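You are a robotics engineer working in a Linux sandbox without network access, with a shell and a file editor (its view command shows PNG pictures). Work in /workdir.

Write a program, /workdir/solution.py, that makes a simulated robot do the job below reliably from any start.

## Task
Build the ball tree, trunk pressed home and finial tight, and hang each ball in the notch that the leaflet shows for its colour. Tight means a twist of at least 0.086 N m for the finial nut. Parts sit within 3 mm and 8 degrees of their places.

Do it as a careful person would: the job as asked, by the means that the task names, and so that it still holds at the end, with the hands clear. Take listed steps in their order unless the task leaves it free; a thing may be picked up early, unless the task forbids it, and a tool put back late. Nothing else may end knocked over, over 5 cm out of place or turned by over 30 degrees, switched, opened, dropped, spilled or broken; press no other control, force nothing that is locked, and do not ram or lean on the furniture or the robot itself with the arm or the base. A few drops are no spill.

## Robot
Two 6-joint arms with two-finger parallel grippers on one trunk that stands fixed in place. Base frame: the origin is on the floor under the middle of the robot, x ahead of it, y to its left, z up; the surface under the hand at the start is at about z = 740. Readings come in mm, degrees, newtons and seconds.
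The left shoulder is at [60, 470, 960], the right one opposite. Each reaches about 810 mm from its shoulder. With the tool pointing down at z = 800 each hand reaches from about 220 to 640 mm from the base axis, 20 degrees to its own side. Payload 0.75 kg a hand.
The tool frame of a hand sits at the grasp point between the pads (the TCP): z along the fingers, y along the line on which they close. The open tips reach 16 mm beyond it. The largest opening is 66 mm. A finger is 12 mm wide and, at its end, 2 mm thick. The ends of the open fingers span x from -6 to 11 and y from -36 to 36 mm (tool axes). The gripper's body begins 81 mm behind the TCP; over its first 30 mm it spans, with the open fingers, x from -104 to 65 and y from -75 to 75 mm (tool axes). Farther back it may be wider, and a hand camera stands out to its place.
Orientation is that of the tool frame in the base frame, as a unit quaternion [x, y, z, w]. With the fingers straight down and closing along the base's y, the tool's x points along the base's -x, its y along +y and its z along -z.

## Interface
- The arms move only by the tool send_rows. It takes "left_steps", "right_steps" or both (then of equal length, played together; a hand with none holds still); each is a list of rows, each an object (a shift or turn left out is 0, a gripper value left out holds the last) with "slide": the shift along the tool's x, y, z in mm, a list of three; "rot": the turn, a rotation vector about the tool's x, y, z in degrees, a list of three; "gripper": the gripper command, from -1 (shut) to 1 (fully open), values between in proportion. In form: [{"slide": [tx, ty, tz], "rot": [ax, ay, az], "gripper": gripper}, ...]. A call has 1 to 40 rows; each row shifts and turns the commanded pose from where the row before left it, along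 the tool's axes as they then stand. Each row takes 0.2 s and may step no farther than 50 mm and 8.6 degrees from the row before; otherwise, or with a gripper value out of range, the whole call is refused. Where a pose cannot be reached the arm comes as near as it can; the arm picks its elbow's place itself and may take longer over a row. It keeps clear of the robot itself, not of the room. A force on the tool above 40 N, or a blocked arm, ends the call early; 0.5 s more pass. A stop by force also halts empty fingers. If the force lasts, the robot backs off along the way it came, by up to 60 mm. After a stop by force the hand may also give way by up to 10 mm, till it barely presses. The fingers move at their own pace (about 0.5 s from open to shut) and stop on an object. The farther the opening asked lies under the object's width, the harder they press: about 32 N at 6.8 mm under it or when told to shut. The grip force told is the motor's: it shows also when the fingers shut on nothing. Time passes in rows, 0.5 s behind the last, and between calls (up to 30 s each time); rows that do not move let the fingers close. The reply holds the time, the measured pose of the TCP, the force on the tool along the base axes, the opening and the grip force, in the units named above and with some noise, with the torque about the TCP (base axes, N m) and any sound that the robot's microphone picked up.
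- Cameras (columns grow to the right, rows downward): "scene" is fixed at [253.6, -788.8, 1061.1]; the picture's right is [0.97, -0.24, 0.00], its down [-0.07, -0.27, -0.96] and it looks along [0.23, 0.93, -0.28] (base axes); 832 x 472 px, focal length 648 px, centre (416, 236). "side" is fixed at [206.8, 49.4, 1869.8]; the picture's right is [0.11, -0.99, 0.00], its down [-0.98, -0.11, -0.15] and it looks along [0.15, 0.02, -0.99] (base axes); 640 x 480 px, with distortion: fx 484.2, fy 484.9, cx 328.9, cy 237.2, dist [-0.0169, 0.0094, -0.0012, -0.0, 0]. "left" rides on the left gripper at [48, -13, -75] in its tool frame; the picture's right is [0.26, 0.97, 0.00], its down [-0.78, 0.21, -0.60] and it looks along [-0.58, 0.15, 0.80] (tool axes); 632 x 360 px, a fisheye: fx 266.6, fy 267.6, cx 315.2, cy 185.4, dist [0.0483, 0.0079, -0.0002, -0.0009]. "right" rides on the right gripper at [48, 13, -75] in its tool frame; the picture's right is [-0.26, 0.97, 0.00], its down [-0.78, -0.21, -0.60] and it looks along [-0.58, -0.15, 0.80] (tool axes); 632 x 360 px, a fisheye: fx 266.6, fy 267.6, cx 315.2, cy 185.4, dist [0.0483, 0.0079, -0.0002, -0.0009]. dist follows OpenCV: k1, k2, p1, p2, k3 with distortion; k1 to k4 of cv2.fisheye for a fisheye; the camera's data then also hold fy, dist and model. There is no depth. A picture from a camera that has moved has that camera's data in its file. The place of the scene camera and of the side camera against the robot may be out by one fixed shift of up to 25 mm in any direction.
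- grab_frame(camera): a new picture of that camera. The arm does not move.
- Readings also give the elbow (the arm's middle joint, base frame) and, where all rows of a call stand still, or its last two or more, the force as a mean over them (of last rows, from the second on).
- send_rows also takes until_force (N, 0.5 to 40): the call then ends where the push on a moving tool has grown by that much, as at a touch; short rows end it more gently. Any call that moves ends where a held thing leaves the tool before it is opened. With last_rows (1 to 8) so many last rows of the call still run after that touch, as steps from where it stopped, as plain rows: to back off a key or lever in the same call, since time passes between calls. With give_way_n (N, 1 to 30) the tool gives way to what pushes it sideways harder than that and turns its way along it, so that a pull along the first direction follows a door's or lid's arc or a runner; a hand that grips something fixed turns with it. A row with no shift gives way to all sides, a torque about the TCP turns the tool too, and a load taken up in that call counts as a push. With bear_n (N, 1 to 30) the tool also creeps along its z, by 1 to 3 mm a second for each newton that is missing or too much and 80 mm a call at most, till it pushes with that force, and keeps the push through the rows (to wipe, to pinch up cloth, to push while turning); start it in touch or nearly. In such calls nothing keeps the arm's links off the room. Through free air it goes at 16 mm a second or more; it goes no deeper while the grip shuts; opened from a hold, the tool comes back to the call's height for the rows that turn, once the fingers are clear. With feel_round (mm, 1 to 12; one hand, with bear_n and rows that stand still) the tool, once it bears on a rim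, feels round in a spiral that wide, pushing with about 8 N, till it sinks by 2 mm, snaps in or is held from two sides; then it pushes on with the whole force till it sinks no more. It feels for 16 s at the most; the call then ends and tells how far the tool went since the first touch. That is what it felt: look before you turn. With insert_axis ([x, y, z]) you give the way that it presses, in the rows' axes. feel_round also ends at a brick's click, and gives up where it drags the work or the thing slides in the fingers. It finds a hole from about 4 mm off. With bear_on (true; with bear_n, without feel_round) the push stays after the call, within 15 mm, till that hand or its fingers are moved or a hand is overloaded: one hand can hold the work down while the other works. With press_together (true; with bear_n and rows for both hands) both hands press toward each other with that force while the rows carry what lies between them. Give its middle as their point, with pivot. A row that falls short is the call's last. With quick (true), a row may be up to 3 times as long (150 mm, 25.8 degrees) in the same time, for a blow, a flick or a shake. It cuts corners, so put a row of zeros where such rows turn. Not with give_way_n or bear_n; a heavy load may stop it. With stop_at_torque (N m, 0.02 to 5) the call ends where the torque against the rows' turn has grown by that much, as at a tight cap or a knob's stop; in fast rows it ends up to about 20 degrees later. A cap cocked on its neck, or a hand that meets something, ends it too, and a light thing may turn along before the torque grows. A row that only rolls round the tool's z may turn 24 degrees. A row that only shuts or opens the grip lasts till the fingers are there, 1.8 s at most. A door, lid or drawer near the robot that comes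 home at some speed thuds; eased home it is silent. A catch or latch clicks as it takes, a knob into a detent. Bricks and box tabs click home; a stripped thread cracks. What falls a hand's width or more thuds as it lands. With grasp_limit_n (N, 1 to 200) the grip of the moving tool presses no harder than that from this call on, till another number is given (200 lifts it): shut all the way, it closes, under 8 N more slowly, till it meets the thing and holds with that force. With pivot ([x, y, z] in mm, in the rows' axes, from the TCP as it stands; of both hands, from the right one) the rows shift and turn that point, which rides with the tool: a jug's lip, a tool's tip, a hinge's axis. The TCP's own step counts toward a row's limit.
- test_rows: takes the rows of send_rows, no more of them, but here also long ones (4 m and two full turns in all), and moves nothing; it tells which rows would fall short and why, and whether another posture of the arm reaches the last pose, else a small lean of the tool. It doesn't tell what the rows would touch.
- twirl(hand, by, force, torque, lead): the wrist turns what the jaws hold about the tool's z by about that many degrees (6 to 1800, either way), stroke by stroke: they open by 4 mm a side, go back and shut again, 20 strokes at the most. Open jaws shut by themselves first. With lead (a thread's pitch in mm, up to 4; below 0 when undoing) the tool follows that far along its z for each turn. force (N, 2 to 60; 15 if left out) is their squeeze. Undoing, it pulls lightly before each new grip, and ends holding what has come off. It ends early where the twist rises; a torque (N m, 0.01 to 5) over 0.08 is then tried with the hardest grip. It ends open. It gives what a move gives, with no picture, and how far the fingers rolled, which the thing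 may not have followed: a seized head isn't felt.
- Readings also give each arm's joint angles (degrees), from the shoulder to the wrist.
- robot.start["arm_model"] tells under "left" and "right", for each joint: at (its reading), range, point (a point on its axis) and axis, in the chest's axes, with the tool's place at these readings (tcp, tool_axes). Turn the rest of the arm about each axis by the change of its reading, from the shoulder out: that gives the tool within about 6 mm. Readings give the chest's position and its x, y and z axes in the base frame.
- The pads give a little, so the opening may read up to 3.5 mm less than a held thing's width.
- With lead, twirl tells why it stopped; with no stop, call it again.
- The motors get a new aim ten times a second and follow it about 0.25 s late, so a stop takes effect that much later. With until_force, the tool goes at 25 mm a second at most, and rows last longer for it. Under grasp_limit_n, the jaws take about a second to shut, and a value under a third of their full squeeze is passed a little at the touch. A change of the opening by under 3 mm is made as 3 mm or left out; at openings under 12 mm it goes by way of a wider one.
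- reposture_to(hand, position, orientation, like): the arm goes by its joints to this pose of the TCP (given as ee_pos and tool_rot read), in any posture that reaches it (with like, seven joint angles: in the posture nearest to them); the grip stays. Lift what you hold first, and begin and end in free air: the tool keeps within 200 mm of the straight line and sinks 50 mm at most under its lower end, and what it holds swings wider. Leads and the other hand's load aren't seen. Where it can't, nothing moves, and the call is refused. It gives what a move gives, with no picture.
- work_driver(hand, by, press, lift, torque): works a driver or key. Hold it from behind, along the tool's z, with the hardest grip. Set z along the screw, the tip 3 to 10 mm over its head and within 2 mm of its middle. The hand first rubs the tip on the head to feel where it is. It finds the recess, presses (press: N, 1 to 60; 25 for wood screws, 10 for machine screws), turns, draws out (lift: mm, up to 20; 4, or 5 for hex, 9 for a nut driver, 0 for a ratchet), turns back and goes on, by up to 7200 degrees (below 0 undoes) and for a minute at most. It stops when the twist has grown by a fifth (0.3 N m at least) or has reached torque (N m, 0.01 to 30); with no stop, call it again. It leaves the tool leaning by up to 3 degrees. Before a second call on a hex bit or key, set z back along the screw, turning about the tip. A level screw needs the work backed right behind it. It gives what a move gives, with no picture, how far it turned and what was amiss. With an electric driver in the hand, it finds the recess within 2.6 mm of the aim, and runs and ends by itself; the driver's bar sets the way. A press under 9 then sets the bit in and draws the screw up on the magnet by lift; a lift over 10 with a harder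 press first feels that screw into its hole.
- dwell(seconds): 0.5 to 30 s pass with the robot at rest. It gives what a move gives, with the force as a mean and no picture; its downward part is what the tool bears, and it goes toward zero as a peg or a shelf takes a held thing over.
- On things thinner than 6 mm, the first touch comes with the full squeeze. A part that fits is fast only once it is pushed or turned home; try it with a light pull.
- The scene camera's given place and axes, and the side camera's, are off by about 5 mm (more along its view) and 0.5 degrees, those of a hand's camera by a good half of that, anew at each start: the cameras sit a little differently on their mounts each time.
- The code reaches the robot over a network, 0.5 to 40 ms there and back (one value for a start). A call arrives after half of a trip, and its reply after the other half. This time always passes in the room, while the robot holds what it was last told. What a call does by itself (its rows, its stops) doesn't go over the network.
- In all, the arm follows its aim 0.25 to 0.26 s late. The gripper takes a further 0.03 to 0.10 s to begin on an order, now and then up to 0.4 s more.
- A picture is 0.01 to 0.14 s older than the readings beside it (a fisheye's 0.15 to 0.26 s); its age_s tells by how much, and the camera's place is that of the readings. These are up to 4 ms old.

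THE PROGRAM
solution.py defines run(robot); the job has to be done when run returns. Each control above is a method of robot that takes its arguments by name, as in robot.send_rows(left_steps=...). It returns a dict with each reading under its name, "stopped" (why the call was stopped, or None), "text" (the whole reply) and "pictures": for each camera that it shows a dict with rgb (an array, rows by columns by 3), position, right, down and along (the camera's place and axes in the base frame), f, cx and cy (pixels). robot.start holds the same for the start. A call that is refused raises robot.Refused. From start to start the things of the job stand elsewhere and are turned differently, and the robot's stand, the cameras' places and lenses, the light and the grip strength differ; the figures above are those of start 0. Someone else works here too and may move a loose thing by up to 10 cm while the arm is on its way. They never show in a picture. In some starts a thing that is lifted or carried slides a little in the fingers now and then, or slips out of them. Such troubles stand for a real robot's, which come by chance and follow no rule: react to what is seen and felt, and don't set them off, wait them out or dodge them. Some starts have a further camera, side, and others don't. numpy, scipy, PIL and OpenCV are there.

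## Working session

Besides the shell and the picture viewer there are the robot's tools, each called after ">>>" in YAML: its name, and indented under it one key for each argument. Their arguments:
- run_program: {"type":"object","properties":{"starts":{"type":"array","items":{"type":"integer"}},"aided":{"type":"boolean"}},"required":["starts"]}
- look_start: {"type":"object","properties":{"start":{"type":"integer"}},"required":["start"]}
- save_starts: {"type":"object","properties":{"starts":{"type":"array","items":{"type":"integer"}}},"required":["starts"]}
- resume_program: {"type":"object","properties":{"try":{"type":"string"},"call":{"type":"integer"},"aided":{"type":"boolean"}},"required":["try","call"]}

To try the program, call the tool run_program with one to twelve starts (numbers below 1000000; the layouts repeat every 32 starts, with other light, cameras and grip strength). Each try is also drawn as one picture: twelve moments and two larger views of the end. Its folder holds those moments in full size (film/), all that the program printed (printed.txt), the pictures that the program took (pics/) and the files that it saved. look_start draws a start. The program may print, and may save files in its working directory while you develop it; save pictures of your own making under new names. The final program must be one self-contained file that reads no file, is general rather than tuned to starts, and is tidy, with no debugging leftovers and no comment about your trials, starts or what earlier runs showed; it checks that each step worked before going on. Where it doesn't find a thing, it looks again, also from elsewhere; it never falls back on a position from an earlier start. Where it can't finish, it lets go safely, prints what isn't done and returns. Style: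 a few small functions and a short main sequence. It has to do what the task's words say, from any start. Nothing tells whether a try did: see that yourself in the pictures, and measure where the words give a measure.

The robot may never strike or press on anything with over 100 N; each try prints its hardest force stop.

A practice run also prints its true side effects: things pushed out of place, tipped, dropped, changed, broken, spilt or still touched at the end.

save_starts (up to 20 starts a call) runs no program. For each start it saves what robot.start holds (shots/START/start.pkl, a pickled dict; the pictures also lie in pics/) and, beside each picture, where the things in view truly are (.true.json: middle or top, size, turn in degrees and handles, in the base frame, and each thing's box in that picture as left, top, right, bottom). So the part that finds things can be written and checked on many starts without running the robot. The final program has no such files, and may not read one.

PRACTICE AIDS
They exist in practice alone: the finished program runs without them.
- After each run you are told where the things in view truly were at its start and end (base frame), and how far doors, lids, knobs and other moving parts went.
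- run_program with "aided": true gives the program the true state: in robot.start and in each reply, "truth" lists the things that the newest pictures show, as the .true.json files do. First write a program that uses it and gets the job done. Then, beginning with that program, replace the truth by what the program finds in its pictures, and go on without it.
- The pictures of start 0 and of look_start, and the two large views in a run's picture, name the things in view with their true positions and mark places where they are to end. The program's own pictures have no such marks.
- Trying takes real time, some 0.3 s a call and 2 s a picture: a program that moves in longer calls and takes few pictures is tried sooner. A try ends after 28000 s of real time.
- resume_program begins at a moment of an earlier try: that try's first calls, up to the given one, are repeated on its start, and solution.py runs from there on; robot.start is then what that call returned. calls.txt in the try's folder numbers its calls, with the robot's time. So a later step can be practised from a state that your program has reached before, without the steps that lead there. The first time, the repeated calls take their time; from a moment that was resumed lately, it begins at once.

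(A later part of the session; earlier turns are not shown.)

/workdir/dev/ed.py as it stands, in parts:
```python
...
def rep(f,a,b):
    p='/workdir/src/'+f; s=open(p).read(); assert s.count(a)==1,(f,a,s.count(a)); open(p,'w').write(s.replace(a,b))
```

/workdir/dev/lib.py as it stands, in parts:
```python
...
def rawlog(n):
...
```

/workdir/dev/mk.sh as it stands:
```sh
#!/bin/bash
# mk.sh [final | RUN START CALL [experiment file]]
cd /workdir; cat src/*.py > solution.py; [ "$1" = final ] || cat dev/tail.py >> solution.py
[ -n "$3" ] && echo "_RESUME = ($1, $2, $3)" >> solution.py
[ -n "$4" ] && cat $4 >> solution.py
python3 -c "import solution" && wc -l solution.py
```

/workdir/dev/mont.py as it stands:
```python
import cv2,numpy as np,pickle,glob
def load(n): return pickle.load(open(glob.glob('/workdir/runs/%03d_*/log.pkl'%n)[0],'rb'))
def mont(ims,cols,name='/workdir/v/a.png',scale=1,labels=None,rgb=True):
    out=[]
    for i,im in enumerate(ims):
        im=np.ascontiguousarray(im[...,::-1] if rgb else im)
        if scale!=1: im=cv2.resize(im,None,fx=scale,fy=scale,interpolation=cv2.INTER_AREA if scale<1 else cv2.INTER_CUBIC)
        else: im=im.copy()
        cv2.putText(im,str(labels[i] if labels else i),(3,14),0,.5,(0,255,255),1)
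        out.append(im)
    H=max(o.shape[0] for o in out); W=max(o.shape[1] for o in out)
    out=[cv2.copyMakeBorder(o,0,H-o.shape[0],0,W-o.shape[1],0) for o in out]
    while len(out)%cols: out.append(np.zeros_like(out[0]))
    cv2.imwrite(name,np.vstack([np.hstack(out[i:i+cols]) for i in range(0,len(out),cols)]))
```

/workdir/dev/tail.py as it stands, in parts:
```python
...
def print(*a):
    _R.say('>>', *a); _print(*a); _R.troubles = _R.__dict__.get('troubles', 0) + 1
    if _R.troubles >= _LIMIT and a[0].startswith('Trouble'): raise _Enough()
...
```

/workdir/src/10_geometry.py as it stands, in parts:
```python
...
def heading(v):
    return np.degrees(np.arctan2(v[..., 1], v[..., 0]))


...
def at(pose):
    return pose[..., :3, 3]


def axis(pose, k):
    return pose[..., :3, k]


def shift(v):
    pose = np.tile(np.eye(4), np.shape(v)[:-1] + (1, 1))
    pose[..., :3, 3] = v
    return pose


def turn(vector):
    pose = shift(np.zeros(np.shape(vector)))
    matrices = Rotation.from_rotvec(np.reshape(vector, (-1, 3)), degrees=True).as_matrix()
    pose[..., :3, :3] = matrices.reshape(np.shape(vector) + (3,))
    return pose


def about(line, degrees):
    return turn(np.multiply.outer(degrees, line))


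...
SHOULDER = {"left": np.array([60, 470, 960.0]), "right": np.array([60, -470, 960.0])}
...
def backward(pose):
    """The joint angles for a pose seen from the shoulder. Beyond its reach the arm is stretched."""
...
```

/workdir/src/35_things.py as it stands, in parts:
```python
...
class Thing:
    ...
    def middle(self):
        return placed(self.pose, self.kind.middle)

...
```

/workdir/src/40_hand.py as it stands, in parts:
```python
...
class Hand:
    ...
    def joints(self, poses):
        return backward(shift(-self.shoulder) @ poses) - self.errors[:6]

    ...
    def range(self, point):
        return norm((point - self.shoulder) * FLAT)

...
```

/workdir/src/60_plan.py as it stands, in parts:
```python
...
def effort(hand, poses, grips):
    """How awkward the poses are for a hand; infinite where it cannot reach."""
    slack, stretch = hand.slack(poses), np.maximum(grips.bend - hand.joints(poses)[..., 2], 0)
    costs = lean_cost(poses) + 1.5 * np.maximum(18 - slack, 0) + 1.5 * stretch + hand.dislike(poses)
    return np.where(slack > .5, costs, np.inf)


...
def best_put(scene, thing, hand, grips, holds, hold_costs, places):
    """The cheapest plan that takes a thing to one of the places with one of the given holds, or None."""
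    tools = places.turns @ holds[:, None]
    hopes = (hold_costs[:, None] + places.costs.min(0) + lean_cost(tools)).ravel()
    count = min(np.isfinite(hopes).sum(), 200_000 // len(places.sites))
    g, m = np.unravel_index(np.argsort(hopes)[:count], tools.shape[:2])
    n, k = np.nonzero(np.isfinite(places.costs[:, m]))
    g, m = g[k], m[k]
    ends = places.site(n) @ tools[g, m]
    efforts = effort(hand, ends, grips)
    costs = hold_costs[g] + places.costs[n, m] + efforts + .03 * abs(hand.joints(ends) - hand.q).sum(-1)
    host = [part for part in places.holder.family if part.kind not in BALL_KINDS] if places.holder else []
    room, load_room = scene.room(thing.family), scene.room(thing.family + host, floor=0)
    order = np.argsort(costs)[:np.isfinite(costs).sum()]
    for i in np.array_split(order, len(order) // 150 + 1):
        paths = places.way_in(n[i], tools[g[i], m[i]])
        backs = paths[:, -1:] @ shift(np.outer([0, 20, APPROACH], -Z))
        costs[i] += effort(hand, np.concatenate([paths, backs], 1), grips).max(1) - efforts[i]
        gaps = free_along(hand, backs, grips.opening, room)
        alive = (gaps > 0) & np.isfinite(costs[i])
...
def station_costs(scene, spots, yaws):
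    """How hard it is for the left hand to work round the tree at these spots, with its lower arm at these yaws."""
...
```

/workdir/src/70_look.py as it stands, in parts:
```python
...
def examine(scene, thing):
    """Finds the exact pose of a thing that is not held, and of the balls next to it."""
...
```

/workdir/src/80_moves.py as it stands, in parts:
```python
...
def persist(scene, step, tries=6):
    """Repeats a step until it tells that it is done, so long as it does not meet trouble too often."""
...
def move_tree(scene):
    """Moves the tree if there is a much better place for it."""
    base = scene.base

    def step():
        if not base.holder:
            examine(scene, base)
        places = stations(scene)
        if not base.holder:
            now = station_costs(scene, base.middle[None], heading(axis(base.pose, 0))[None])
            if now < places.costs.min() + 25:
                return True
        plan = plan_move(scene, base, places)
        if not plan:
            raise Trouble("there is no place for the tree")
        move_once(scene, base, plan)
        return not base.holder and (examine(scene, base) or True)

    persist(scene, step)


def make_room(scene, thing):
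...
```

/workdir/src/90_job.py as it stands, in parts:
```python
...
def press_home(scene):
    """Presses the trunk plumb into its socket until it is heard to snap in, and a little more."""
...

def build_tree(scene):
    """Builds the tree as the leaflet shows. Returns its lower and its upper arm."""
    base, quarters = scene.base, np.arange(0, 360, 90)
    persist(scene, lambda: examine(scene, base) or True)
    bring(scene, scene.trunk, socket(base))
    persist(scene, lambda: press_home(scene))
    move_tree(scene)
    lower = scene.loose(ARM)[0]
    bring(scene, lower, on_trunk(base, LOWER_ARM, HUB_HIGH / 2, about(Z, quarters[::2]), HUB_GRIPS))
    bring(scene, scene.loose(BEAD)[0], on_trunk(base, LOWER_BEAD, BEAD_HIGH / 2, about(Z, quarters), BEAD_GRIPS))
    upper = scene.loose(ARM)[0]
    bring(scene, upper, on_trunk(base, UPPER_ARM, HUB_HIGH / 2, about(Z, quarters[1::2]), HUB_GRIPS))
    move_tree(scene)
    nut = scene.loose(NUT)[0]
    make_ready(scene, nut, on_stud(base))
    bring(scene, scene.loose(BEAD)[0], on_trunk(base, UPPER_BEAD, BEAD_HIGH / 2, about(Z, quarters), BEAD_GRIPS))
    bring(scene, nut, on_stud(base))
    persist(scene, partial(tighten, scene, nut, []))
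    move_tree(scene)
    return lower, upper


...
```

```bash
cd /workdir; cat > /tmp/a.py <<'EOF'
import sys; sys.path.insert(0,'/workdir/dev')
from lib import *
for run,calls in (((45,115),range(246,256)),((43,71),range(548,555))):
  L=rawlog(run); i=0; prev=None
  for name,k,r in L[1:]:
    if name=='note': continue
    i+=1
    if name=='send_rows' and i in calls:
        rd=shift(r['left_ee_pos']-SHOULDER['left']); rd[:3,:3]=Rotation.from_quat(r['left_tool_rot']).as_matrix()
        print(i,len(k['left_steps']),'end q',backward(rd),np.array(r['left_ee_pos']),r['left_contact_force'],(r['stopped'] or '')[:60])
        if len(k['left_steps'])>15:
            p=prev
            for j,row in enumerate(k['left_steps']):
                p=p@shift(row['slide'])@turn(row['rot'])
                if j%4==3: print('      ',j+1,backward(p),at(p)+SHOULDER['left'])
    if 'left_ee_pos' in r:
        prev=shift(r['left_ee_pos']-SHOULDER['left']); prev[:3,:3]=Rotation.from_quat(r['left_tool_rot']).as_matrix()
EOF
python3 /tmp/a.py
```

```text
246 2 end q [-32.2  38.4  61.   23.1  59.  131.9] [607.7 204.  936.7] [0.4, -0.5, -12.7] 
247 1 end q [-32.4  38.4  60.6  23.2  59.  131.8] [608.1 202.6 938.8] [-1.8, 1.4, -12.8] 
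250 40 end q [-24.5  38.5  57.3   2.9  69.6  36. ] [593.9 237.5 934.1] [-0.1, -0.7, -6.1] stopped in row 21 (left hand): the arm was blocked; the comm
       4 [-31.8  37.2  50.7  23.2  69.1 131.3] [ 613.8  212.8 1004.7]
       8 [-30.2  36.5  52.8  18.8  69.2 110.4] [608.4 221.  992.6]
       12 [-27.9  35.7  54.4  12.9  69.4  82.6] [604.1 229.1 986.3]
       16 [-25.7  34.8  56.    7.1  69.5  54.8] [599.6 236.2 982. ]
       20 [-23.4  33.9  57.5   1.2  69.6  27. ] [595.2 242.3 979.6]
       24 [-21.2  33.   59.1  -4.7  69.8  -0.8] [591.  247.7 979.3]
       28 [-18.9  32.1  60.6 -10.6  69.9 -28.6] [587.4 252.5 981. ]
       32 [-16.7  31.2  62.2 -16.5  70.  -56.3] [584.5 257.  984.6]
       36 [-14.5  30.2  63.7 -22.4  70.1 -84.1] [582.3 261.5 990.2]
       40 [ -12.5   30.2   65.1  -27.5   70.1 -108.4] [581.7 265.6 989.2]
251 34 end q [-19.   39.1  54.  -10.5  77.3 -29.9] [586.  250.9 945.4] [-3.6, 1.1, -8.2] stopped in row 17 (left hand): the force on the tool passed 
       4 [-24.5  37.   47.1   2.9  78.8  36. ] [ 597.   236.7 1003.5]
       8 [-23.   35.4  46.8  -0.2  80.6  21.7] [ 592.3  242.9 1019.9]
       12 [-20.7  33.7  50.5  -6.4  78.4  -6.3] [ 589.3  246.4 1017.2]
       16 [-18.4  32.   54.2 -12.5  76.2 -34.3] [ 586.5  250.2 1016.3]
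       20 [-16.1  30.4  57.9 -18.6  74.  -62.2] [ 584.2  254.4 1017.3]
       24 [-13.9  28.7  61.6 -24.7  71.8 -90.2] [ 582.5  259.3 1020. ]
       28 [ -12.1   29.    64.4  -29.3   70.1 -111.1] [ 583.3  263.3 1007.9]
       32 [ -12.1   31.8   73.8  -29.3   59.5 -111.1] [585.  271.  930.8]
252 23 end q [-16.7  39.6  53.3 -16.2  80.5 -57.6] [580.8 256.7 947. ] [-4.2, 2.6, -9.3] stopped in row 11 (left hand): the force on the tool passed 
       4 [-18.8  37.3  42.  -10.7  87.6 -30.2] [ 586.5  252.  1026.6]
       8 [-17.1  34.8  48.3 -15.3  83.1 -50.4] [ 584.3  253.7 1020.7]
       12 [-14.9  31.5  55.5 -21.5  77.3 -77.4] [ 583.3  256.7 1021.2]
       16 [ -12.7   28.3   62.6  -27.7   71.6 -104.4] [ 582.1  261.9 1022.5]
       20 [ -12.1   30.9   70.6  -29.3   63.1 -111.1] [586.  267.7 956.5]
253 15 end q [-11.4  38.9  64.6 -30.8  70.  -96.4] [585.4 266.1 913.4] [27.4, -5.6, -11.7] 
548 1 end q [-45.8  28.7  66.5 -18.7  69.7  48.5] [399.3  35.5 983.9] [-2.5, 3.1, -11.6] 
551 37 end q [-25.8  31.3  49.6 -19.2  89.4  49.9] [ 513.3  178.  1047. ] [-7.3, 3.0, -12.2] stopped in row 18 (left hand): the force on the tool passed 
       4 [-45.5  30.   59.8 -18.8  75.7  48.8] [ 402.    33.  1007.5]
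       8 [-45.5  32.2  45.  -18.8  87.7  48.8] [ 401.2   30.7 1065.8]
       12 [-41.5  30.6  40.3 -18.8  92.8  49.2] [ 422.1   64.1 1104.1]
       16 [-26.4  25.8  47.8 -18.4  89.7  49.4] [ 503.4  179.5 1107.4]
       20 [-11.3  20.7  55.5 -18.   86.6  49.5] [ 547.9  309.1 1109.9]
       24 [  3.7  15.4  63.3 -17.7  83.3  49.6] [ 554.2  441.5 1111.1]
       28 [ 11.5  14.1  71.1 -17.7  78.   49.5] [ 548.8  508.4 1079.5]
       32 [ 11.9  14.1  86.4 -17.5  63.5  49.3] [543.2 516.5 997.6]
       36 [ 12.   15.4  90.6 -17.4  58.4  49.2] [541.6 520.6 965.8]
552 24 end q [-10.6  13.7  92.1 -20.5  56.3  47. ] [522.9 323.8 975.4] [0.8, 0.6, -6.9] 
       4 [-25.5  29.8  36.8 -19.4 100.   49.5] [ 499.4  187.9 1126. ]
       8 [-20.2  22.9  49.1 -19.2  92.5  48.1] [ 513.3  233.3 1123.9]
       12 [-13.1  13.8  64.2 -18.9  82.7  46.2] [ 519.3  296.7 1121.3]
       16 [-11.4  13.   75.5 -18.9  73.   45.7] [ 526.7  313.  1067.3]
       20 [-11.4  13.2  86.8 -18.9  62.2  45.7] [ 524.   318.4 1005.7]
       24 [-11.4  14.5  90.9 -18.9  57.   45.7] [524.6 321.3 973.8]
```

```bash
cd /workdir; cp -r src old/src_045; cat > /tmp/e.py <<'EOF'
import sys; sys.path.insert(0,'/workdir/dev')
from ed import *
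rep('60_plan.py','''    efforts = effort(hand, ends, grips)
    costs = hold_costs[g] + places.costs[n, m] + efforts + .03 * abs(hand.joints(ends) - hand.q).sum(-1)
''','''    efforts, travel = effort(hand, ends, grips), abs(hand.joints(ends) - hand.joints(thing.pose @ holds)[g]).sum(-1)
    costs = hold_costs[g] + places.costs[n, m] + efforts + (.12 if grips.bend else .03) * travel
''')
rep('80_moves.py','''    """Moves the tree if there is a much better place for it."""
    base = scene.base
''','''    """Moves the tree if there is a much better place for it. If that does not work, the job goes on without."""
    base = scene.base
''')
rep('80_moves.py','''        return not base.holder and (examine(scene, base) or True)

    persist(scene, step)
''','''        return not base.holder and (examine(scene, base) or True)

    with contextlib.suppress(Trouble):
        persist(scene, step, 9)
''')
rep('90_job.py','''def build_tree(scene):''','''def choose_front(scene):
    """The bare tree is alike on four sides. The one that suits the lower arm best is taken as its front."""
    base, quarters = scene.base, np.array([0, 90])
    costs = station_costs(scene, base.middle[None], heading(axis(base.pose, 0)) + quarters)
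    base.pose = base.pose @ about(Z, quarters[costs.argmin()])


def build_tree(scene):''')
rep('90_job.py','''    persist(scene, lambda: press_home(scene))
''','''    persist(scene, lambda: press_home(scene))
    choose_front(scene)
''')
EOF
python3 /tmp/e.py; awk 'length>120' src/*.py; (timeout 570 python3 dev/dry3.py "[3,0,4,5,9,13,23,19]" > /tmp/d1.txt 2>&1 &) ; timeout 570 python3 dev/dry3.py "[30,1,2,22,27,28,29,7]" > /tmp/d2.txt 2>&1; cat /tmp/d1.txt /tmp/d2.txt
```

```text
3 | baL32>32Tq65 baL32>32Tq65 fiL0>0T fiL37>44T baL0>0Tq79 blR7>7T blR7>7T crR40>50~0/9 way4/141 yeR0>0T 62s
0 blL37>37T yeL54>54T | baL8>8Tq74 baL16>16Tq79 fiL0>0T fiL37>44T fiL0>15T baL0>0Tq77 reR14>14T reR38>46H crL12>12T crL48>47H crR61>48H yeR37>37T 92s
4 | baL0>0Tq80 baL0>0Tq84 fiL30>51T fiL7>15T blR7>7H crR39>39T crR38>46H 42s
5 | baL0>0Tq75 fiL37>44T baL0>0Tq75 way-0/65 blR39>63H crR0>0H yeR38>46H 44s
9 | baL16>16Tq74 baL8>8Tq80 fiL30>51T fiL0>15T reR30>30H reL16>19~0/0 way-2/65 crR0>0H reR39>38H blR26>50~0/19 yeR0>0T 75s
13 | baL0>0Tq92 baL0>0Tq88 fiL0>0T fiL37>44T ROOM blR21>21H reR34>34T reR42>53H reR0>0H way2/68 blL40>17~0/10 crR2>2T crR42>53H 77s
23 | baL16>16Tq75 baL8>8Tq74 fiL0>0T fiL37>44T fiL4>15T reR0>0T blR42>55T blR30>30T blR42>55T crR2>2T crR49>46H yeR22>22T 80s
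19 yeL29>29T | baL31>31Tq66 baL31>31Tq76 fiL16>16T fiL45>36T fiL4>15T reR0>0T blR0>0T peek crR22>22T yeR0>0T 88s
30 | baL0>0Tq79 baL0>0Tq82 fiL30>51T fiL0>15T reR37>37H way1/65 blR0>0H blL16>26~0/10 crR14>14H 40s
1 crL30>30T blR35>35T | baL16>16Tq72 arL8>8T baL7>7Tq79 fiL10>10T fiL37>44T reR22>22H reR0>0H blL0>20~0/19 way4/139 yeR39>38H yeR49>46H 92s
2 yeL26>26H | baL0>0Tq88 baL0>0Tq83 ROOM reL0>0H fiL30>30T fiL37>44T baL0>0Tq107 reR0>0H blL15>15H blL6>6T blL42>53H crR0>0H crR7>7H 132s
22 | baL0>0Tq97 arL8>8T baL0>0Tq92 fiL23>23T fiL30>51T fiL0>15T reR0>0H yeR0>0H 57s
27 | baL24>24Tq75 baL0>0Tq75 fiL0>0T fiL37>44T way1/140 fiL6>22T blR0>0H blL16>26~0/10 yeR29>29T yeL59>47H 62s
28 | baL0>0Tq96 baL0>0Tq91 fiL30>51T fiL0>15T blR15>15T blR0>0H 42s
29 yeL35>35T | baL0>0Tq78 baL0>0Tq84 fiL0>0T fiL45>36T reR22>22H blR0>0H crR0>0H crR0>0H 83s
```

```bash
cd /workdir; dev/mk.sh
```

```text
2358 solution.py
```

>>> run_program:
  starts: [115,96,100,101,105,109,119,126]
  aided: true

```text
start 115: the program ran to its end; ended at 2601 s after 1724 calls; force stops 0; side effects: none; picture: runs/046_start115/film.png
truly, at the start (base frame, mm): tree base middle [612.0, 204.0, 754.0], turned -172.0 degrees; notched arm middle [391.0, 349.0, 747.0], turned 177.0 degrees; green bead middle [318.0, 526.0, 756.0], turned -157.0 degrees; red ball middle [332.0, 57.0, 782.0], turned -161.0 degrees; red ball middle [340.0, -291.0, 782.0], turned 80.0 degrees; cream ball middle [594.0, -133.0, 782.0], turned 67.0 degrees; cream ball middle [424.0, 131.0, 782.0], turned 132.0 degrees; notched arm middle [416.0, 424.0, 747.0], turned 2.0 degrees; green bead middle [424.0, 618.0, 756.0], turned -118.0 degrees; blue ball middle [484.0, 217.0, 782.0], turned 145.0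 degrees; blue ball middle [497.0, -227.0, 782.0], turned -159.0 degrees; yellow ball middle [593.0, 58.0, 782.0], turned -102.0 degrees; yellow ball middle [563.0, -259.0, 782.0], turned 89.0 degrees; tree trunk middle [495.0, 515.0, 856.0], turned -90.0 degrees; finial nut middle [687.0, 412.0, 753.0], turned -104.0 degrees; ball board middle [420.0, -110.0, 750.0], turned -90.0 degrees
truly, at the end (base frame, mm): tree base middle [436.0, 388.0, 754.0], turned -138.0 degrees; notched arm middle [436.0, 388.0, 871.0], turned 44.0 degrees; green bead middle [436.0, 388.0, 894.0], turned -46.0 degrees; red ball middle [486.0, 436.0, 833.0], turned -135.0 degrees; red ball middle [386.0, 340.0, 833.0], turned 44.0 degrees; cream ball middle [348.0, 304.0, 833.0], turned 43.0 degrees; cream ball middle [524.0, 473.0, 833.0], turned -135.0 degrees; notched arm middle [436.0, 388.0, 917.0], turned 129.0 degrees; green bead middle [436.0, 388.0, 940.0], turned -138.0 degrees; blue ball middle [479.0, 334.0, 879.0], turned 128.0 degrees; blue ball middle [392.0, 441.0, 879.0], turned -51.0 degrees; yellow ball middle [512.0, 294.0, 879.0], turned 129.0 degrees; yellow ball middle [360.0, 482.0, 879.0], turned 128.0 degrees; tree trunk middle [436.0, 388.0, 858.0], turned -137.0 degrees; finial nut middle [436.0, 388.0, 973.0], turned -85.0 degrees; trunk block middle [495.0, 515.0, 753.0], turned -90.0 degrees
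The tree is built and all balls hang.

start 96: the program ran to its end; ended at 3415 s after 2183 calls; force stops 0; side effects: none; picture: runs/046_start96/film.png
truly, at the start (base frame, mm): tree base middle [445.0, 133.0, 754.0], turned 52.0 degrees; notched arm middle [550.0, 317.0, 747.0], turned -4.0 degrees; green bead middle [358.0, 599.0, 756.0], turned 0.0 degrees; red ball middle [347.0, -317.0, 759.0], turned -9.0 degrees; red ball middle [592.0, -234.0, 782.0], turned 126.0 degrees; cream ball middle [530.0, 30.0, 758.0], turned 6.0 degrees; cream ball middle [318.0, -234.0, 757.0], turned -145.0 degrees; notched arm middle [493.0, 376.0, 747.0], turned 0.0 degrees; green bead middle [443.0, 467.0, 756.0], turned 140.0 degrees; blue ball middle [443.0, -19.0, 782.0], turned -77.0 degrees; blue ball middle [606.0, 5.0, 782.0], turned 157.0 degrees; yellow ball middle [722.0, 119.0, 782.0], turned -9.0 degrees; yellow ball middle [643.0, -120.0, 782.0], turned -139.0 degrees; tree trunk middle [582.0, 536.0, 856.0], turned -104.0 degrees; finial nut middle [337.0, 286.0, 753.0], turned -167.0 degrees; ball board middle [463.0, -112.0, 750.0], turned -92.0 degrees
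truly, at the end (base frame, mm): tree base middle [429.0, 292.0, 754.0], turned 34.0 degrees; notched arm middle [428.0, 292.0, 871.0], turned 36.0 degrees; green bead middle [428.0, 292.0, 940.0], turned -57.0 degrees; red ball middle [484.0, 332.0, 833.0], turned -145.0 degrees; red ball middle [372.0, 252.0, 833.0], turned -143.0 degrees; cream ball middle [329.0, 221.0, 833.0], turned -145.0 degrees; cream ball middle [526.0, 363.0, 833.0], turned -145.0 degrees; notched arm middle [428.0, 292.0, 917.0], turned -58.0 degrees; green bead middle [428.0, 292.0, 894.0], turned 124.0 degrees; blue ball middle [392.0, 353.0, 879.0], turned -58.0 degrees; blue ball middle [465.0, 233.0, 879.0], turned 125.0 degrees; yellow ball middle [364.0, 395.0, 879.0], turned 122.0 degrees; yellow ball middle [493.0, 190.0, 879.0], turned 120.0 degrees; tree trunk middle [429.0, 292.0, 858.0], turned -146.0 degrees; finial nut middle [429.0, 292.0, 973.0], turned -168.0 degrees; trunk block middle [581.0, 536.0, 753.0], turned -104.0 degrees
Trouble: a move was stopped in row 37 (left hand): the held thing left the tool; the commanded pose is now the measured one.
Trouble: the arm is not where it was.
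Trouble: the fingers missed the yellow ball.
The tree is built and all balls hang.

start 100: the program ran to its end; ended at 2378 s after 1591 calls; force stops 0; side effects: none; picture: runs/046_start100/film.png
truly, at the start (base frame, mm): tree base middle [509.0, 309.0, 754.0], turned -49.0 degrees; notched arm middle [487.0, 457.0, 747.0], turned -2.0 degrees; green bead middle [293.0, 377.0, 756.0], turned 79.0 degrees; red ball middle [405.0, 101.0, 782.0], turned -171.0 degrees; red ball middle [481.0, 123.0, 782.0], turned -135.0 degrees; cream ball middle [625.0, -36.0, 759.0], turned 89.0 degrees; cream ball middle [360.0, -141.0, 782.0], turned -32.0 degrees; notched arm middle [516.0, 507.0, 747.0], turned 2.0 degrees; green bead middle [374.0, 739.0, 756.0], turned -16.0 degrees; blue ball middle [538.0, -118.0, 782.0], turned -157.0 degrees; blue ball middle [564.0, 158.0, 782.0], turned 103.0 degrees; yellow ball middle [464.0, -114.0, 782.0], turned -57.0 degrees; yellow ball middle [386.0, -46.0, 791.0], turned 0.0 degrees; tree trunk middle [453.0, 606.0, 856.0], turned -116.0 degrees; finial nut middle [319.0, 586.0, 753.0], turned 2.0 degrees; ball board middle [420.0, -10.0, 750.0], turned -90.0 degrees
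truly, at the end (base frame, mm): tree base middle [443.0, 369.0, 754.0], turned -43.0 degrees; notched arm middle [443.0, 369.0, 871.0], turned 46.0 degrees; green bead middle [443.0, 369.0, 894.0], turned 134.0 degrees; red ball middle [394.0, 320.0, 833.0], turned -132.0 degrees; red ball middle [491.0, 420.0, 833.0], turned -134.0 degrees; cream ball middle [527.0, 456.0, 833.0], turned 46.0 degrees; cream ball middle [357.0, 280.0, 833.0], turned 45.0 degrees; notched arm middle [443.0, 369.0, 917.0], turned -49.0 degrees; green bead middle [443.0, 369.0, 940.0], turned -47.0 degrees; blue ball middle [489.0, 317.0, 879.0], turned -49.0 degrees; blue ball middle [396.0, 422.0, 879.0], turned 132.0 degrees; yellow ball middle [363.0, 461.0, 879.0], turned -51.0 degrees; yellow ball middle [523.0, 277.0, 879.0], turned -49.0 degrees; tree trunk middle [443.0, 369.0, 858.0], turned -136.0 degrees; finial nut middle [443.0, 369.0, 973.0], turned -107.0 degrees; trunk block middle [452.0, 606.0, 753.0], turned -116.0 degrees
The tree is built and all balls hang.

start 101: the program ran to its end; ended at 2540 s after 1696 calls; force stops 0; side effects: none; picture: runs/046_start101/film.png
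truly, at the start (base frame, mm): tree base middle [452.0, 286.0, 754.0], turned 103.0 degrees; notched arm middle [632.0, 495.0, 747.0], turned -87.0 degrees; green bead middle [373.0, 551.0, 756.0], turned 66.0 degrees; red ball middle [287.0, 361.0, 782.0], turned -50.0 degrees; red ball middle [613.0, 286.0, 782.0], turned -139.0 degrees; cream ball middle [516.0, -145.0, 782.0], turned -10.0 degrees; cream ball middle [440.0, -153.0, 782.0], turned 136.0 degrees; notched arm middle [455.0, 711.0, 747.0], turned 171.0 degrees; green bead middle [486.0, 512.0, 756.0], turned -101.0 degrees; blue ball middle [629.0, -63.0, 757.0], turned -14.0 degrees; blue ball middle [467.0, 125.0, 782.0], turned 124.0 degrees; yellow ball middle [313.0, -134.0, 759.0], turned 177.0 degrees; yellow ball middle [365.0, 153.0, 782.0], turned -111.0 degrees; tree trunk middle [495.0, 615.0, 856.0], turned -90.0 degrees; finial nut middle [322.0, 429.0, 753.0], turned 89.0 degrees; ball board middle [412.0, -1.0, 750.0], turned -91.0 degrees
truly, at the end (base frame, mm): tree base middle [480.0, 475.0, 754.0], turned 151.0 degrees; notched arm middle [480.0, 474.0, 871.0], turned -119.0 degrees; green bead middle [480.0, 474.0, 940.0], turned 60.0 degrees; red ball middle [447.0, 414.0, 833.0], turned -118.0 degrees; red ball middle [513.0, 536.0, 833.0], turned 62.0 degrees; cream ball middle [422.0, 368.0, 833.0], turned 61.0 degrees; cream ball middle [538.0, 581.0, 833.0], turned 57.0 degrees; notched arm middle [480.0, 474.0, 917.0], turned 150.0 degrees; green bead middle [480.0, 474.0, 894.0], turned -119.0 degrees; blue ball middle [541.0, 439.0, 879.0], turned 150.0 degrees; blue ball middle [420.0, 509.0, 879.0], turned 150.0 degrees; yellow ball middle [586.0, 414.0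, 879.0], turned 151.0 degrees; yellow ball middle [374.0, 534.0, 879.0], turned -30.0 degrees; tree trunk middle [480.0, 475.0, 858.0], turned -119.0 degrees; finial nut middle [480.0, 475.0, 973.0], turned 102.0 degrees; trunk block middle [495.0, 615.0, 753.0], turned -90.0 degrees
The tree is built and all balls hang.

start 105: the program ran to its end; ended at 2697 s after 1803 calls; force stops 0; side effects: none; picture: runs/046_start105/film.png
truly, at the start (base frame, mm): tree base middle [488.0, 136.0, 754.0], turned 25.0 degrees; notched arm middle [291.0, 173.0, 747.0], turned -97.0 degrees; green bead middle [351.0, 449.0, 756.0], turned -167.0 degrees; red ball middle [358.0, -244.0, 761.0], turned -113.0 degrees; red ball middle [567.0, -77.0, 782.0], turned 77.0 degrees; cream ball middle [403.0, -48.0, 782.0], turned -128.0 degrees; cream ball middle [332.0, -265.0, 782.0], turned -175.0 degrees; notched arm middle [417.0, 362.0, 747.0], turned 4.0 degrees; green bead middle [255.0, 476.0, 756.0], turned -101.0 degrees; blue ball middle [248.0, -299.0, 782.0], turned -104.0 degrees; blue ball middle [475.0, -8.0, 782.0], turned -14.0 degrees; yellow ball middle [318.0, -42.0, 782.0], turned 68.0 degrees; yellow ball middle [557.0, -263.0, 782.0], turned -168.0 degrees; tree trunk middle [462.0, 467.0, 856.0], turned -119.0 degrees; finial nut middle [337.0, 548.0, 753.0], turned -29.0 degrees; ball board middle [370.0, -160.0, 750.0], turned -90.0 degrees
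truly, at the end (base frame, mm): tree base middle [400.0, 241.0, 754.0], turned 20.0 degrees; notched arm middle [400.0, 241.0, 871.0], turned -162.0 degrees; green bead middle [400.0, 241.0, 894.0], turned 107.0 degrees; red ball middle [466.0, 261.0, 833.0], turned -163.0 degrees; red ball middle [334.0, 220.0, 833.0], turned 18.0 degrees; cream ball middle [285.0, 205.0, 833.0], turned -162.0 degrees; cream ball middle [516.0, 278.0, 833.0], turned -162.0 degrees; notched arm middle [400.0, 241.0, 917.0], turned -73.0 degrees; green bead middle [400.0, 241.0, 940.0], turned -163.0 degrees; blue ball middle [419.0, 173.0, 879.0], turned 104.0 degrees; blue ball middle [380.0, 309.0, 879.0], turned -73.0 degrees; yellow ball middle [435.0, 124.0, 879.0], turned 107.0 degrees; yellow ball middle [364.0, 357.0, 879.0], turned -72.0 degrees; tree trunk middle [400.0, 241.0, 858.0], turned -162.0 degrees; finial nut middle [400.0, 241.0, 973.0], turned -154.0 degrees; trunk block middle [462.0, 467.0, 753.0], turned -119.0 degrees
The tree is built and all balls hang.

start 109: the program ran to its end; ended at 2631 s after 1727 calls; force stops 0; side effects: none; picture: runs/046_start109/film.png
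truly, at the start (base frame, mm): tree base middle [409.0, 213.0, 754.0], turned -64.0 degrees; notched arm middle [429.0, 371.0, 747.0], turned 179.0 degrees; green bead middle [407.0, 612.0, 756.0], turned 13.0 degrees; red ball middle [625.0, -61.0, 756.0], turned 180.0 degrees; red ball middle [469.0, -181.0, 782.0], turned 172.0 degrees; cream ball middle [596.0, 224.0, 782.0], turned -75.0 degrees; cream ball middle [301.0, -200.0, 757.0], turned -103.0 degrees; notched arm middle [417.0, 449.0, 747.0], turned 4.0 degrees; green bead middle [331.0, 683.0, 756.0], turned -9.0 degrees; blue ball middle [603.0, -154.0, 782.0], turned -18.0 degrees; blue ball middle [386.0, -181.0, 782.0], turned -85.0 degrees; yellow ball middle [305.0, 45.0, 782.0], turned -5.0 degrees; yellow ball middle [522.0, 39.0, 782.0], turned 137.0 degrees; tree trunk middle [566.0, 599.0, 856.0], turned -53.0 degrees; finial nut middle [406.0, 514.0, 753.0], turned -33.0 degrees; ball board middle [420.0, -60.0, 750.0], turned -90.0 degrees
truly, at the end (base frame, mm): tree base middle [406.0, 339.0, 754.0], turned -54.0 degrees; notched arm middle [406.0, 339.0, 871.0], turned -145.0 degrees; green bead middle [406.0, 339.0, 894.0], turned -56.0 degrees; red ball middle [463.0, 379.0, 833.0], turned -144.0 degrees; red ball middle [348.0, 299.0, 833.0], turned -144.0 degrees; cream ball middle [505.0, 409.0, 833.0], turned -146.0 degrees; cream ball middle [306.0, 270.0, 833.0], turned -146.0 degrees; notched arm middle [406.0, 339.0, 917.0], turned -56.0 degrees; green bead middle [406.0, 340.0, 940.0], turned -56.0 degrees; blue ball middle [446.0, 282.0, 879.0], turned -55.0 degrees; blue ball middle [368.0, 397.0, 879.0], turned -56.0 degrees; yellow ball middle [475.0, 240.0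, 879.0], turned -56.0 degrees; yellow ball middle [338.0, 439.0, 879.0], turned 124.0 degrees; tree trunk middle [406.0, 339.0, 858.0], turned -55.0 degrees; finial nut middle [406.0, 339.0, 973.0], turned 1.0 degrees; trunk block middle [567.0, 600.0, 753.0], turned -53.0 degrees
Trouble: the cream ball is not where it was.
The tree is built and all balls hang.

start 119: the program ran to its end; ended at 2987 s after 1924 calls; force stops 0; side effects: none; picture: runs/046_start119/film.png
truly, at the start (base frame, mm): tree base middle [472.0, 110.0, 754.0], turned -48.0 degrees; notched arm middle [444.0, 279.0, 747.0], turned -6.0 degrees; green bead middle [248.0, 509.0, 756.0], turned -131.0 degrees; red ball middle [325.0, 101.0, 782.0], turned 122.0 degrees; red ball middle [535.0, -240.0, 782.0], turned -2.0 degrees; cream ball middle [308.0, -286.0, 756.0], turned -101.0 degrees; cream ball middle [477.0, -28.0, 782.0], turned -84.0 degrees; notched arm middle [347.0, 349.0, 747.0], turned 2.0 degrees; green bead middle [272.0, 433.0, 756.0], turned 95.0 degrees; blue ball middle [434.0, -291.0, 759.0], turned 179.0 degrees; blue ball middle [222.0, -272.0, 759.0], turned 176.0 degrees; yellow ball middle [545.0, -79.0, 782.0], turned 3.0 degrees; yellow ball middle [250.0, 72.0, 782.0], turned -114.0 degrees; tree trunk middle [385.0, 449.0, 856.0], turned -114.0 degrees; finial nut middle [434.0, 591.0, 753.0], turned 46.0 degrees; ball board middle [349.0, -148.0, 750.0], turned -94.0 degrees
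truly, at the end (base frame, mm): tree base middle [442.0, 315.0, 754.0], turned -48.0 degrees; notched arm middle [441.0, 315.0, 871.0], turned 40.0 degrees; green bead middle [441.0, 315.0, 940.0], turned -141.0 degrees; red ball middle [495.0, 360.0, 833.0], turned -140.0 degrees; red ball middle [388.0, 270.0, 833.0], turned -139.0 degrees; cream ball middle [348.0, 237.0, 833.0], turned -140.0 degrees; cream ball middle [535.0, 394.0, 833.0], turned -140.0 degrees; notched arm middle [441.0, 314.0, 917.0], turned -50.0 degrees; green bead middle [441.0, 315.0, 894.0], turned 40.0 degrees; blue ball middle [396.0, 370.0, 879.0], turned -50.0 degrees; blue ball middle [486.0, 260.0, 879.0], turned 129.0 degrees; yellow ball middle [518.0, 221.0, 879.0], turned 129.0 degrees; yellow ball middle [364.0, 407.0, 879.0], turned -51.0 degrees; tree trunk middle [442.0, 315.0, 858.0], turned -140.0 degrees; finial nut middle [442.0, 315.0, 973.0], turned 65.0 degrees; trunk block middle [385.0, 449.0, 753.0], turned -114.0 degrees
Trouble: a move was stopped in row 2 (left hand): the held thing left the tool; the commanded pose is now the measured one.
The tree is built and all balls hang.

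start 126: the program ran to its end; ended at 2771 s after 1916 calls; force stops 0; side effects: none; picture: runs/046_start126/film.png
truly, at the start (base frame, mm): tree base middle [498.0, 283.0, 754.0], turned -78.0 degrees; notched arm middle [453.0, 401.0, 747.0], turned -1.0 degrees; green bead middle [455.0, 703.0, 756.0], turned -161.0 degrees; red ball middle [461.0, 115.0, 782.0], turned 28.0 degrees; red ball middle [626.0, -78.0, 782.0], turned -22.0 degrees; cream ball middle [592.0, -205.0, 782.0], turned 153.0 degrees; cream ball middle [391.0, -155.0, 782.0], turned 151.0 degrees; notched arm middle [425.0, 455.0, 747.0], turned 0.0 degrees; green bead middle [419.0, 557.0, 756.0], turned -4.0 degrees; blue ball middle [302.0, 160.0, 782.0], turned -50.0 degrees; blue ball middle [487.0, -183.0, 782.0], turned -83.0 degrees; yellow ball middle [566.0, 80.0, 782.0], turned -173.0 degrees; yellow ball middle [309.0, 52.0, 782.0], turned 51.0 degrees; tree trunk middle [555.0, 544.0, 856.0], turned -116.0 degrees; finial nut middle [331.0, 264.0, 753.0], turned -80.0 degrees; ball board middle [420.0, -60.0, 750.0], turned -90.0 degrees
truly, at the end (base frame, mm): tree base middle [415.0, 488.0, 754.0], turned -36.0 degrees; notched arm middle [415.0, 489.0, 871.0], turned 53.0 degrees; green bead middle [415.0, 488.0, 940.0], turned 143.0 degrees; red ball middle [457.0, 544.0, 833.0], turned 53.0 degrees; red ball middle [372.0, 434.0, 833.0], turned 54.0 degrees; cream ball middle [487.0, 586.0, 833.0], turned -126.0 degrees; cream ball middle [343.0, 391.0, 833.0], turned -126.0 degrees; notched arm middle [415.0, 488.0, 917.0], turned -37.0 degrees; green bead middle [415.0, 488.0, 894.0], turned -37.0 degrees; blue ball middle [359.0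, 532.0, 879.0], turned -37.0 degrees; blue ball middle [471.0, 445.0, 879.0], turned 143.0 degrees; yellow ball middle [317.0, 563.0, 879.0], turned -37.0 degrees; yellow ball middle [512.0, 415.0, 879.0], turned 144.0 degrees; tree trunk middle [415.0, 488.0, 858.0], turned -126.0 degrees; finial nut middle [415.0, 488.0, 973.0], turned -113.0 degrees; trunk block middle [553.0, 544.0, 753.0], turned -116.0 degrees
The tree is built and all balls hang.
```

```bash
cd /workdir; rm -rf runs/046*/pics; python3 dev/hung.py 046 | sed 's/y[+-][0-9]*([+-][0-9]*) //g; s/([0-9]*)//g'; for f in runs/046_start96 runs/046_start119 runs/045_start123; do echo == $f; grep -B4 -A7 ">> Trouble" $f/out.txt | grep -v "STOP\|locate\|share" | cut -c1-150; done
```

```text
100 -1,+1,+0 t4 | +1,-1,+0 t0 | +2,+0,+0 t1 | -0,-0,+0 t1 | +0,+1,+0 t1 | -1,+1,+0 t1 | -1,+0,+0 t1 | -0,+0,+0 t1
101 +0,-1,+0 t1 | -1,-0,+0 t1 | -1,+1,+0 t0 | -0,+1,+0 t1 | -2,+0,+0 t1 | +0,-0,+0 t1 | -0,-1,+0 t1 | -0,-1,+0 t0
105 -1,-0,+0 t0 | +1,+1,+0 t2 | -2,-1,+0 t1 | +0,-1,+0 t0 | -1,+1,+0 t1 | +1,-2,+0 t4 | -0,+1,+0 t1 | -1,-1,+0 t0
109 +0,-1,+0 t1 | -0,+1,+0 t1 | -1,-1,+0 t1 | -1,-0,+0 t0 | -0,-0,+0 t1 | -1,+1,+0 t3 | -1,-1,+0 t0 | -1,+2,+0 t1
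115 -1,-0,+0 t1 | -1,+1,+0 t1 | -0,+1,+0 t1 | -1,-0,+0 t0 | -1,+0,+0 t0 | -1,+1,+0 t1 | +0,+0,+0 t1 | -1,+0,+0 t1
119 -0,-0,+0 t1 | +0,-0,+0 t1 | +1,+0,+0 t1 | -1,+1,+0 t1 | +0,-0,+0 t1 | +2,+2,+0 t0 | -1,+0,+0 t2 | -1,-1,+0 t1
126 -1,-0,+0 t0 | +1,-1,+0 t1 | -0,-1,+0 t0 | -1,+0,+0 t0 | -0,+1,+0 t4 | +1,+1,+0 t2 | -1,+1,+0 t1 | +1,+1,+0 t1
96 -1,-1,+0 t1 | +1,+2,+0 t3 | -1,-0,+0 t0 | -1,+1,+0 t1 | -1,+1,+0 t2 | -0,+0,+0 t2 | -0,+1,+0 t2 | -1,+0,+0 t1
== runs/046_start96
[102 227s]   picked true-6-4-0 y157 t1
[102 227s]  PUT blue ball left RING_GRIPS cost55 lean40>40 to table [450. 550. 809.] x75 z(0>0)
[103 236s] SOUND thud
[103 236s] >> Trouble: a move was stopped in row 37 (left hand): the held thing left the tool; the commanded pose is now the measured one.
[106 240s] LOOK AGAIN
[180 368s]    sight base 0.99/0.9 0.98/0.9 [-0.   0.1 -0. ] 1.2deg 
[180 368s]    found base [-1.7  0.5  1. ] 10.7deg true-4-5-1 y52 t0
[180 368s]    sight board 0.99/0.7 0.99/0.7 [-0. -0. -0.] 0.0deg 
[180 368s]    found board [-0.1 -0.8  0.9] 3.1deg 
--
[412 725s]    found base [-0.3  1.4  1.7] 0.9deg true-5-5-2 y0 t0
[412 725s]   examined base true-5-5-2 y0 t0
[412 725s] BRING arm cpu119
[418 739s] >> Trouble: the arm is not where it was.
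[419 740s] LOOK AGAIN
[493 872s]    sight base 0.73/0.9 0.92/1.0 [-0.  0.  0.] 0.1deg 
[493 872s]    found base [ 0.1 -0.2 -0.1] 0.7deg true-5-5-2 y0 t0
[493 872s]    sight board 0.95/0.8 0.95/0.8 [ 0. -0.  0.] 0.0deg 
[493 872s]    found board [ 1.9 -4.8  0.3] 0.6deg 
--
[2100 3265s]   examined yellow ball true-1+11+8 y106 t16
[2100 3265s]  PICK yellow ball right RING_GRIPS cost87 lean46>37 to table [390.  70. 809.] x-150 z(0>0)
[2105 3293s]    sight yellow ball 0.45/1.0 0.45/1.0 [ 1.7 -3.6 -0.5] 2.8deg 
[2113 3302s]    creep [0.9 0.6 0.6] n7 [-1.9 -2.7  2.4] 
[2116 3307s] >> Trouble: the fingers missed the yellow ball.
[2125 3329s]   examined yellow ball true-5-5-3 y106 t16
[2125 3329s]  PICK yellow ball left RING_GRIPS cost12 lean16>0 to arm [498.8 193.8 906.1] x122 z(43>0)
[2128 3336s]    sight yellow ball 0.49/1.0 0.50/1.0 [ 0.2 -0.2 -0.7] 0.6deg 
[2135 3345s]    creep [-0.7 -0.7 -0.2] n6 [-5.8  9.5  1.6] 
[2140 3350s]    load 0.68 max0.69/16 [ 0.6  0.1 -0.3] 1.2deg w29.3 true-5-4-2 y106 t17
== runs/046_start119
[864 1319s]    twists 95 7 9 7 7 8 6 9 6 9 4 4 11 8 5 5 7 9 8 9 [-0.1 -0.5 -0.1]
[891 1352s]    twists 114 7 8 6 6 5 10 7 9 4 8 8 7 8 4 5 11 3 7 7 [-1.4 -0.9  0.1]
[917 1385s]    twists 133 6 9 4 6 6 9 6 8 7 7 7 9 4 7 4 4 6 7 8 [-3.2  1.2  1.2]
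[932 1408s] >> Trouble: a move was stopped in row 2 (left hand): the held thing left the tool; the commanded pose is now the measured one.
[934 1412s] TIGHTEN finial cpu170
[940 1425s]    sight base 0.59/0.8 0.75/0.7 [ 0. -0. -0.] 0.1deg 
[940 1425s]    found base [11.8  0.9 -1.1] 29.5deg true-5-0-1 y-77 t0
[940 1425s]   examined base true-5-0-1 y-77 t0
[943 1438s]    sight finial 0.67/0.8 0.67/0.9 [ 0.5  0.6 -0.6] 0.3deg 
[950 1446s]    creep [-0.3 -0.2 -0.1] n6 [-6.2  2.6 -2.1] 
== runs/045_start123
[433 685s]  PICK base left HALF_TREE_GRIPS cost39 lean0>0 to table [510. 385. 768.] x50 z(0>0)
[436 697s]    sight base 0.57/0.9 0.74/0.8 [ 0.2  0.3 -0.1] 0.1deg 
[442 704s]    creep [-0.4 -0.   0.6] n5 [ 0.7 -1.2  2. ] 
[447 709s] >> Trouble: a move was stopped in row 1 (left hand): the held thing left the tool; the commanded pose is now the measured one.
[450 713s] LOOK AGAIN
[525 848s]    sight base 0.53/0.7 0.81/0.8 [-0.  0. -0.] 1.0deg 
[525 848s]    found base [-4.8  1.6  1.1] 0.8deg true+1-3-1 y-3 t0
[525 848s]    sight board 0.99/0.7 0.99/0.7 [-0. -0.  0.] 0.1deg 
[525 848s]    found board [ 0.2  0.  -0. ] 0.6deg 
```

```bash
cd /workdir; awk '/TIGHTEN/{f=1} f{print} /BRING red/{if(f)exit}' runs/046_start119/out.txt | grep -v "locate\|sight" | cut -c1-200; for d in runs/04[356]_*; do echo -n "${d#runs/} "; grep twists $d/out.txt | tail -1 | cut -d']' -f2 | cut -c1-90; done
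```

```text
[724 1117s] TIGHTEN finial cpu160
[730 1135s]    found base [-0.4 -0.3  0.2] 0.3deg true-5-1-2 y-48 t0
[730 1135s]   examined base true-5-1-2 y-48 t0
[740 1162s]    creep [ 0.6 -0.5 -0.3] n5 [ 1.3 -0.7  2.5] 
[766 1194s]    twists 19 10 8 9 6 6 10 10 5 7 8 6 4 6 7 5 1 3 7 6 [-4.5  3.5  0.1]
[790 1225s]    twists 38 8 9 11 6 6 8 5 7 8 8 6 4 6 8 7 7 8 9 6 [-3.1  0.3 -0.8]
[816 1257s]    twists 57 6 3 5 8 7 5 8 7 4 13 4 5 4 7 5 8 7 8 7 [ 4.4 -2.   0.2]
[840 1288s]    twists 76 6 4 10 5 9 9 10 8 8 9 3 7 7 9 7 8 3 6 8 [-3.3 -0.1  2. ]
[864 1319s]    twists 95 7 9 7 7 8 6 9 6 9 4 4 11 8 5 5 7 9 8 9 [-0.1 -0.5 -0.1]
[891 1352s]    twists 114 7 8 6 6 5 10 7 9 4 8 8 7 8 4 5 11 3 7 7 [-1.4 -0.9  0.1]
[917 1385s]    twists 133 6 9 4 6 6 9 6 8 7 7 7 9 4 7 4 4 6 7 8 [-3.2  1.2  1.2]
[932 1408s] STOP stopped in row 2 (left hand): the held thing left the tool; the commanded pose is now the measured one [1.7, 0.5, 1.9] [0.4, 0.2, 0.3]
[932 1408s] >> Trouble: a move was stopped in row 2 (left hand): the held thing left the tool; the commanded pose is now the measured one.
[934 1412s] TIGHTEN finial cpu170
[940 1425s]    found base [11.8  0.9 -1.1] 29.5deg true-5-0-1 y-77 t0
[940 1425s]   examined base true-5-0-1 y-77 t0
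[950 1446s]    creep [-0.3 -0.2 -0.1] n6 [-6.2  2.6 -2.1] 
[959 1458s]    twists 144 32 18 [-1.5  0.2 -0.1]
[961 1461s] MOVE_TREE  cpu179
[967 1471s]    found base [ 0.2 -0.1  0.8] 0.3deg true-5-0-1 y-77 t0
[967 1471s]   examined base true-5-0-1 y-77 t0
[967 1471s]  PICK base left TREE_GRIPS cost11 lean0>0 to table [450. 310. 768.] x35 z(0>0)
[976 1493s]    creep [ 0.5 -0.2 -0.7] n5 [ 0.7 -1.5  2.6] 
[984 1501s]    load 0.49 max0.49/16 [-2.6  0.4  0.6] 0.9deg w38.6 true-4-1-1 y-76 t2
[984 1501s]   picked true-4-1-1 y-76 t2
[984 1501s]  PUT base left TREE_GRIPS cost10 lean1>1 to table [449.7 314.  768. ] x40 z(0>0)
[987 1506s]    load 0.50 max0.94/2 [-0.4 -0.1  0.9] 0.0deg w38.6 true-4-1-0 y-48 t0
[995 1514s]    creep [-1.2  0.4 -1. ] n3 [ 4.4 -2.7 -8.8] 
[1003 1521s]    creep [-2.6  0.6  2.8] n8 [ -8.    3.9 -10.6] STUCK
[1013 1540s]    found base [-3.3  1.7  1.4] 0.5deg true-4-1-1 y-48 t0
[1013 1540s]   examined base true-4-1-1 y-48 t0
[1013 1540s] BRING red ball cpu198
043_start67     twists 137 7 12 19 25 [-2.3  3.   3.1
043_start71     twists 138 8 7 13 15 27 [ 4.5 -2.2  0. 
043_start74     twists 138 10 9 13 16 28 [ 4.4 -0.7  1. 
043_start76     twists 140 8 9 10 11 16 22 32 [-4.2  1.5 -1. 
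043_start78     twists 137 9 9 14 29 [-4.   2.3  0.7
043_start79     twists 139 6 5 10 13 19 31 [ 4.3 -0.3  2.6
043_start81     twists 138 5 7 13 23 31 [-5.  -1.7  0. 
043_start89     twists 137 9 10 15 26 [ 4.7 -3.6  0.2
045_start112     twists 138 7 7 14 26 31 [-0.9 -0.4  5.4
045_start115     twists 139 12 14 17 28 15 36 [-0.1 -1.8  1.3
045_start120     twists 137 7 14 19 24 [ 0.3 -0.5  3.7
045_start122     twists 146 3 6 4 6 10 5 10 11 11 4 14 25 35 [-1.2  1.  -0.4
045_start123     twists 139 6 9 10 12 19 31 [-6.7  2.3  0.3
045_start124     twists 137 8 10 17 26 [ 3.7 -2.6 -0.1
045_start125     twists 137 9 13 16 30 [1.5 0.3 3.2
045_start127     twists 137 8 14 20 25 [4.  0.1 1. 
046_start100     twists 138 11 11 20 12 38 [-4.4  0.8  0.9
046_start101     twists 138 7 8 14 24 37 [ 6.2 -1.   1.8
046_start105     twists 138 10 14 16 20 33 [1.1 0.2 0.6
046_start109     twists 139 9 9 12 14 25 32 [ 1.6 -0.9  0.6
046_start115     twists 138 8 13 19 24 34 [-4.   1.   2.3
046_start119     twists 144 32 18 [-1.5  0.2 -0.1
046_start126     twists 138 7 12 14 25 29 [-0.5 -1.2  3.7
046_start96     twists 137 9 15 20 26 [0.1 0.5 2.3
```

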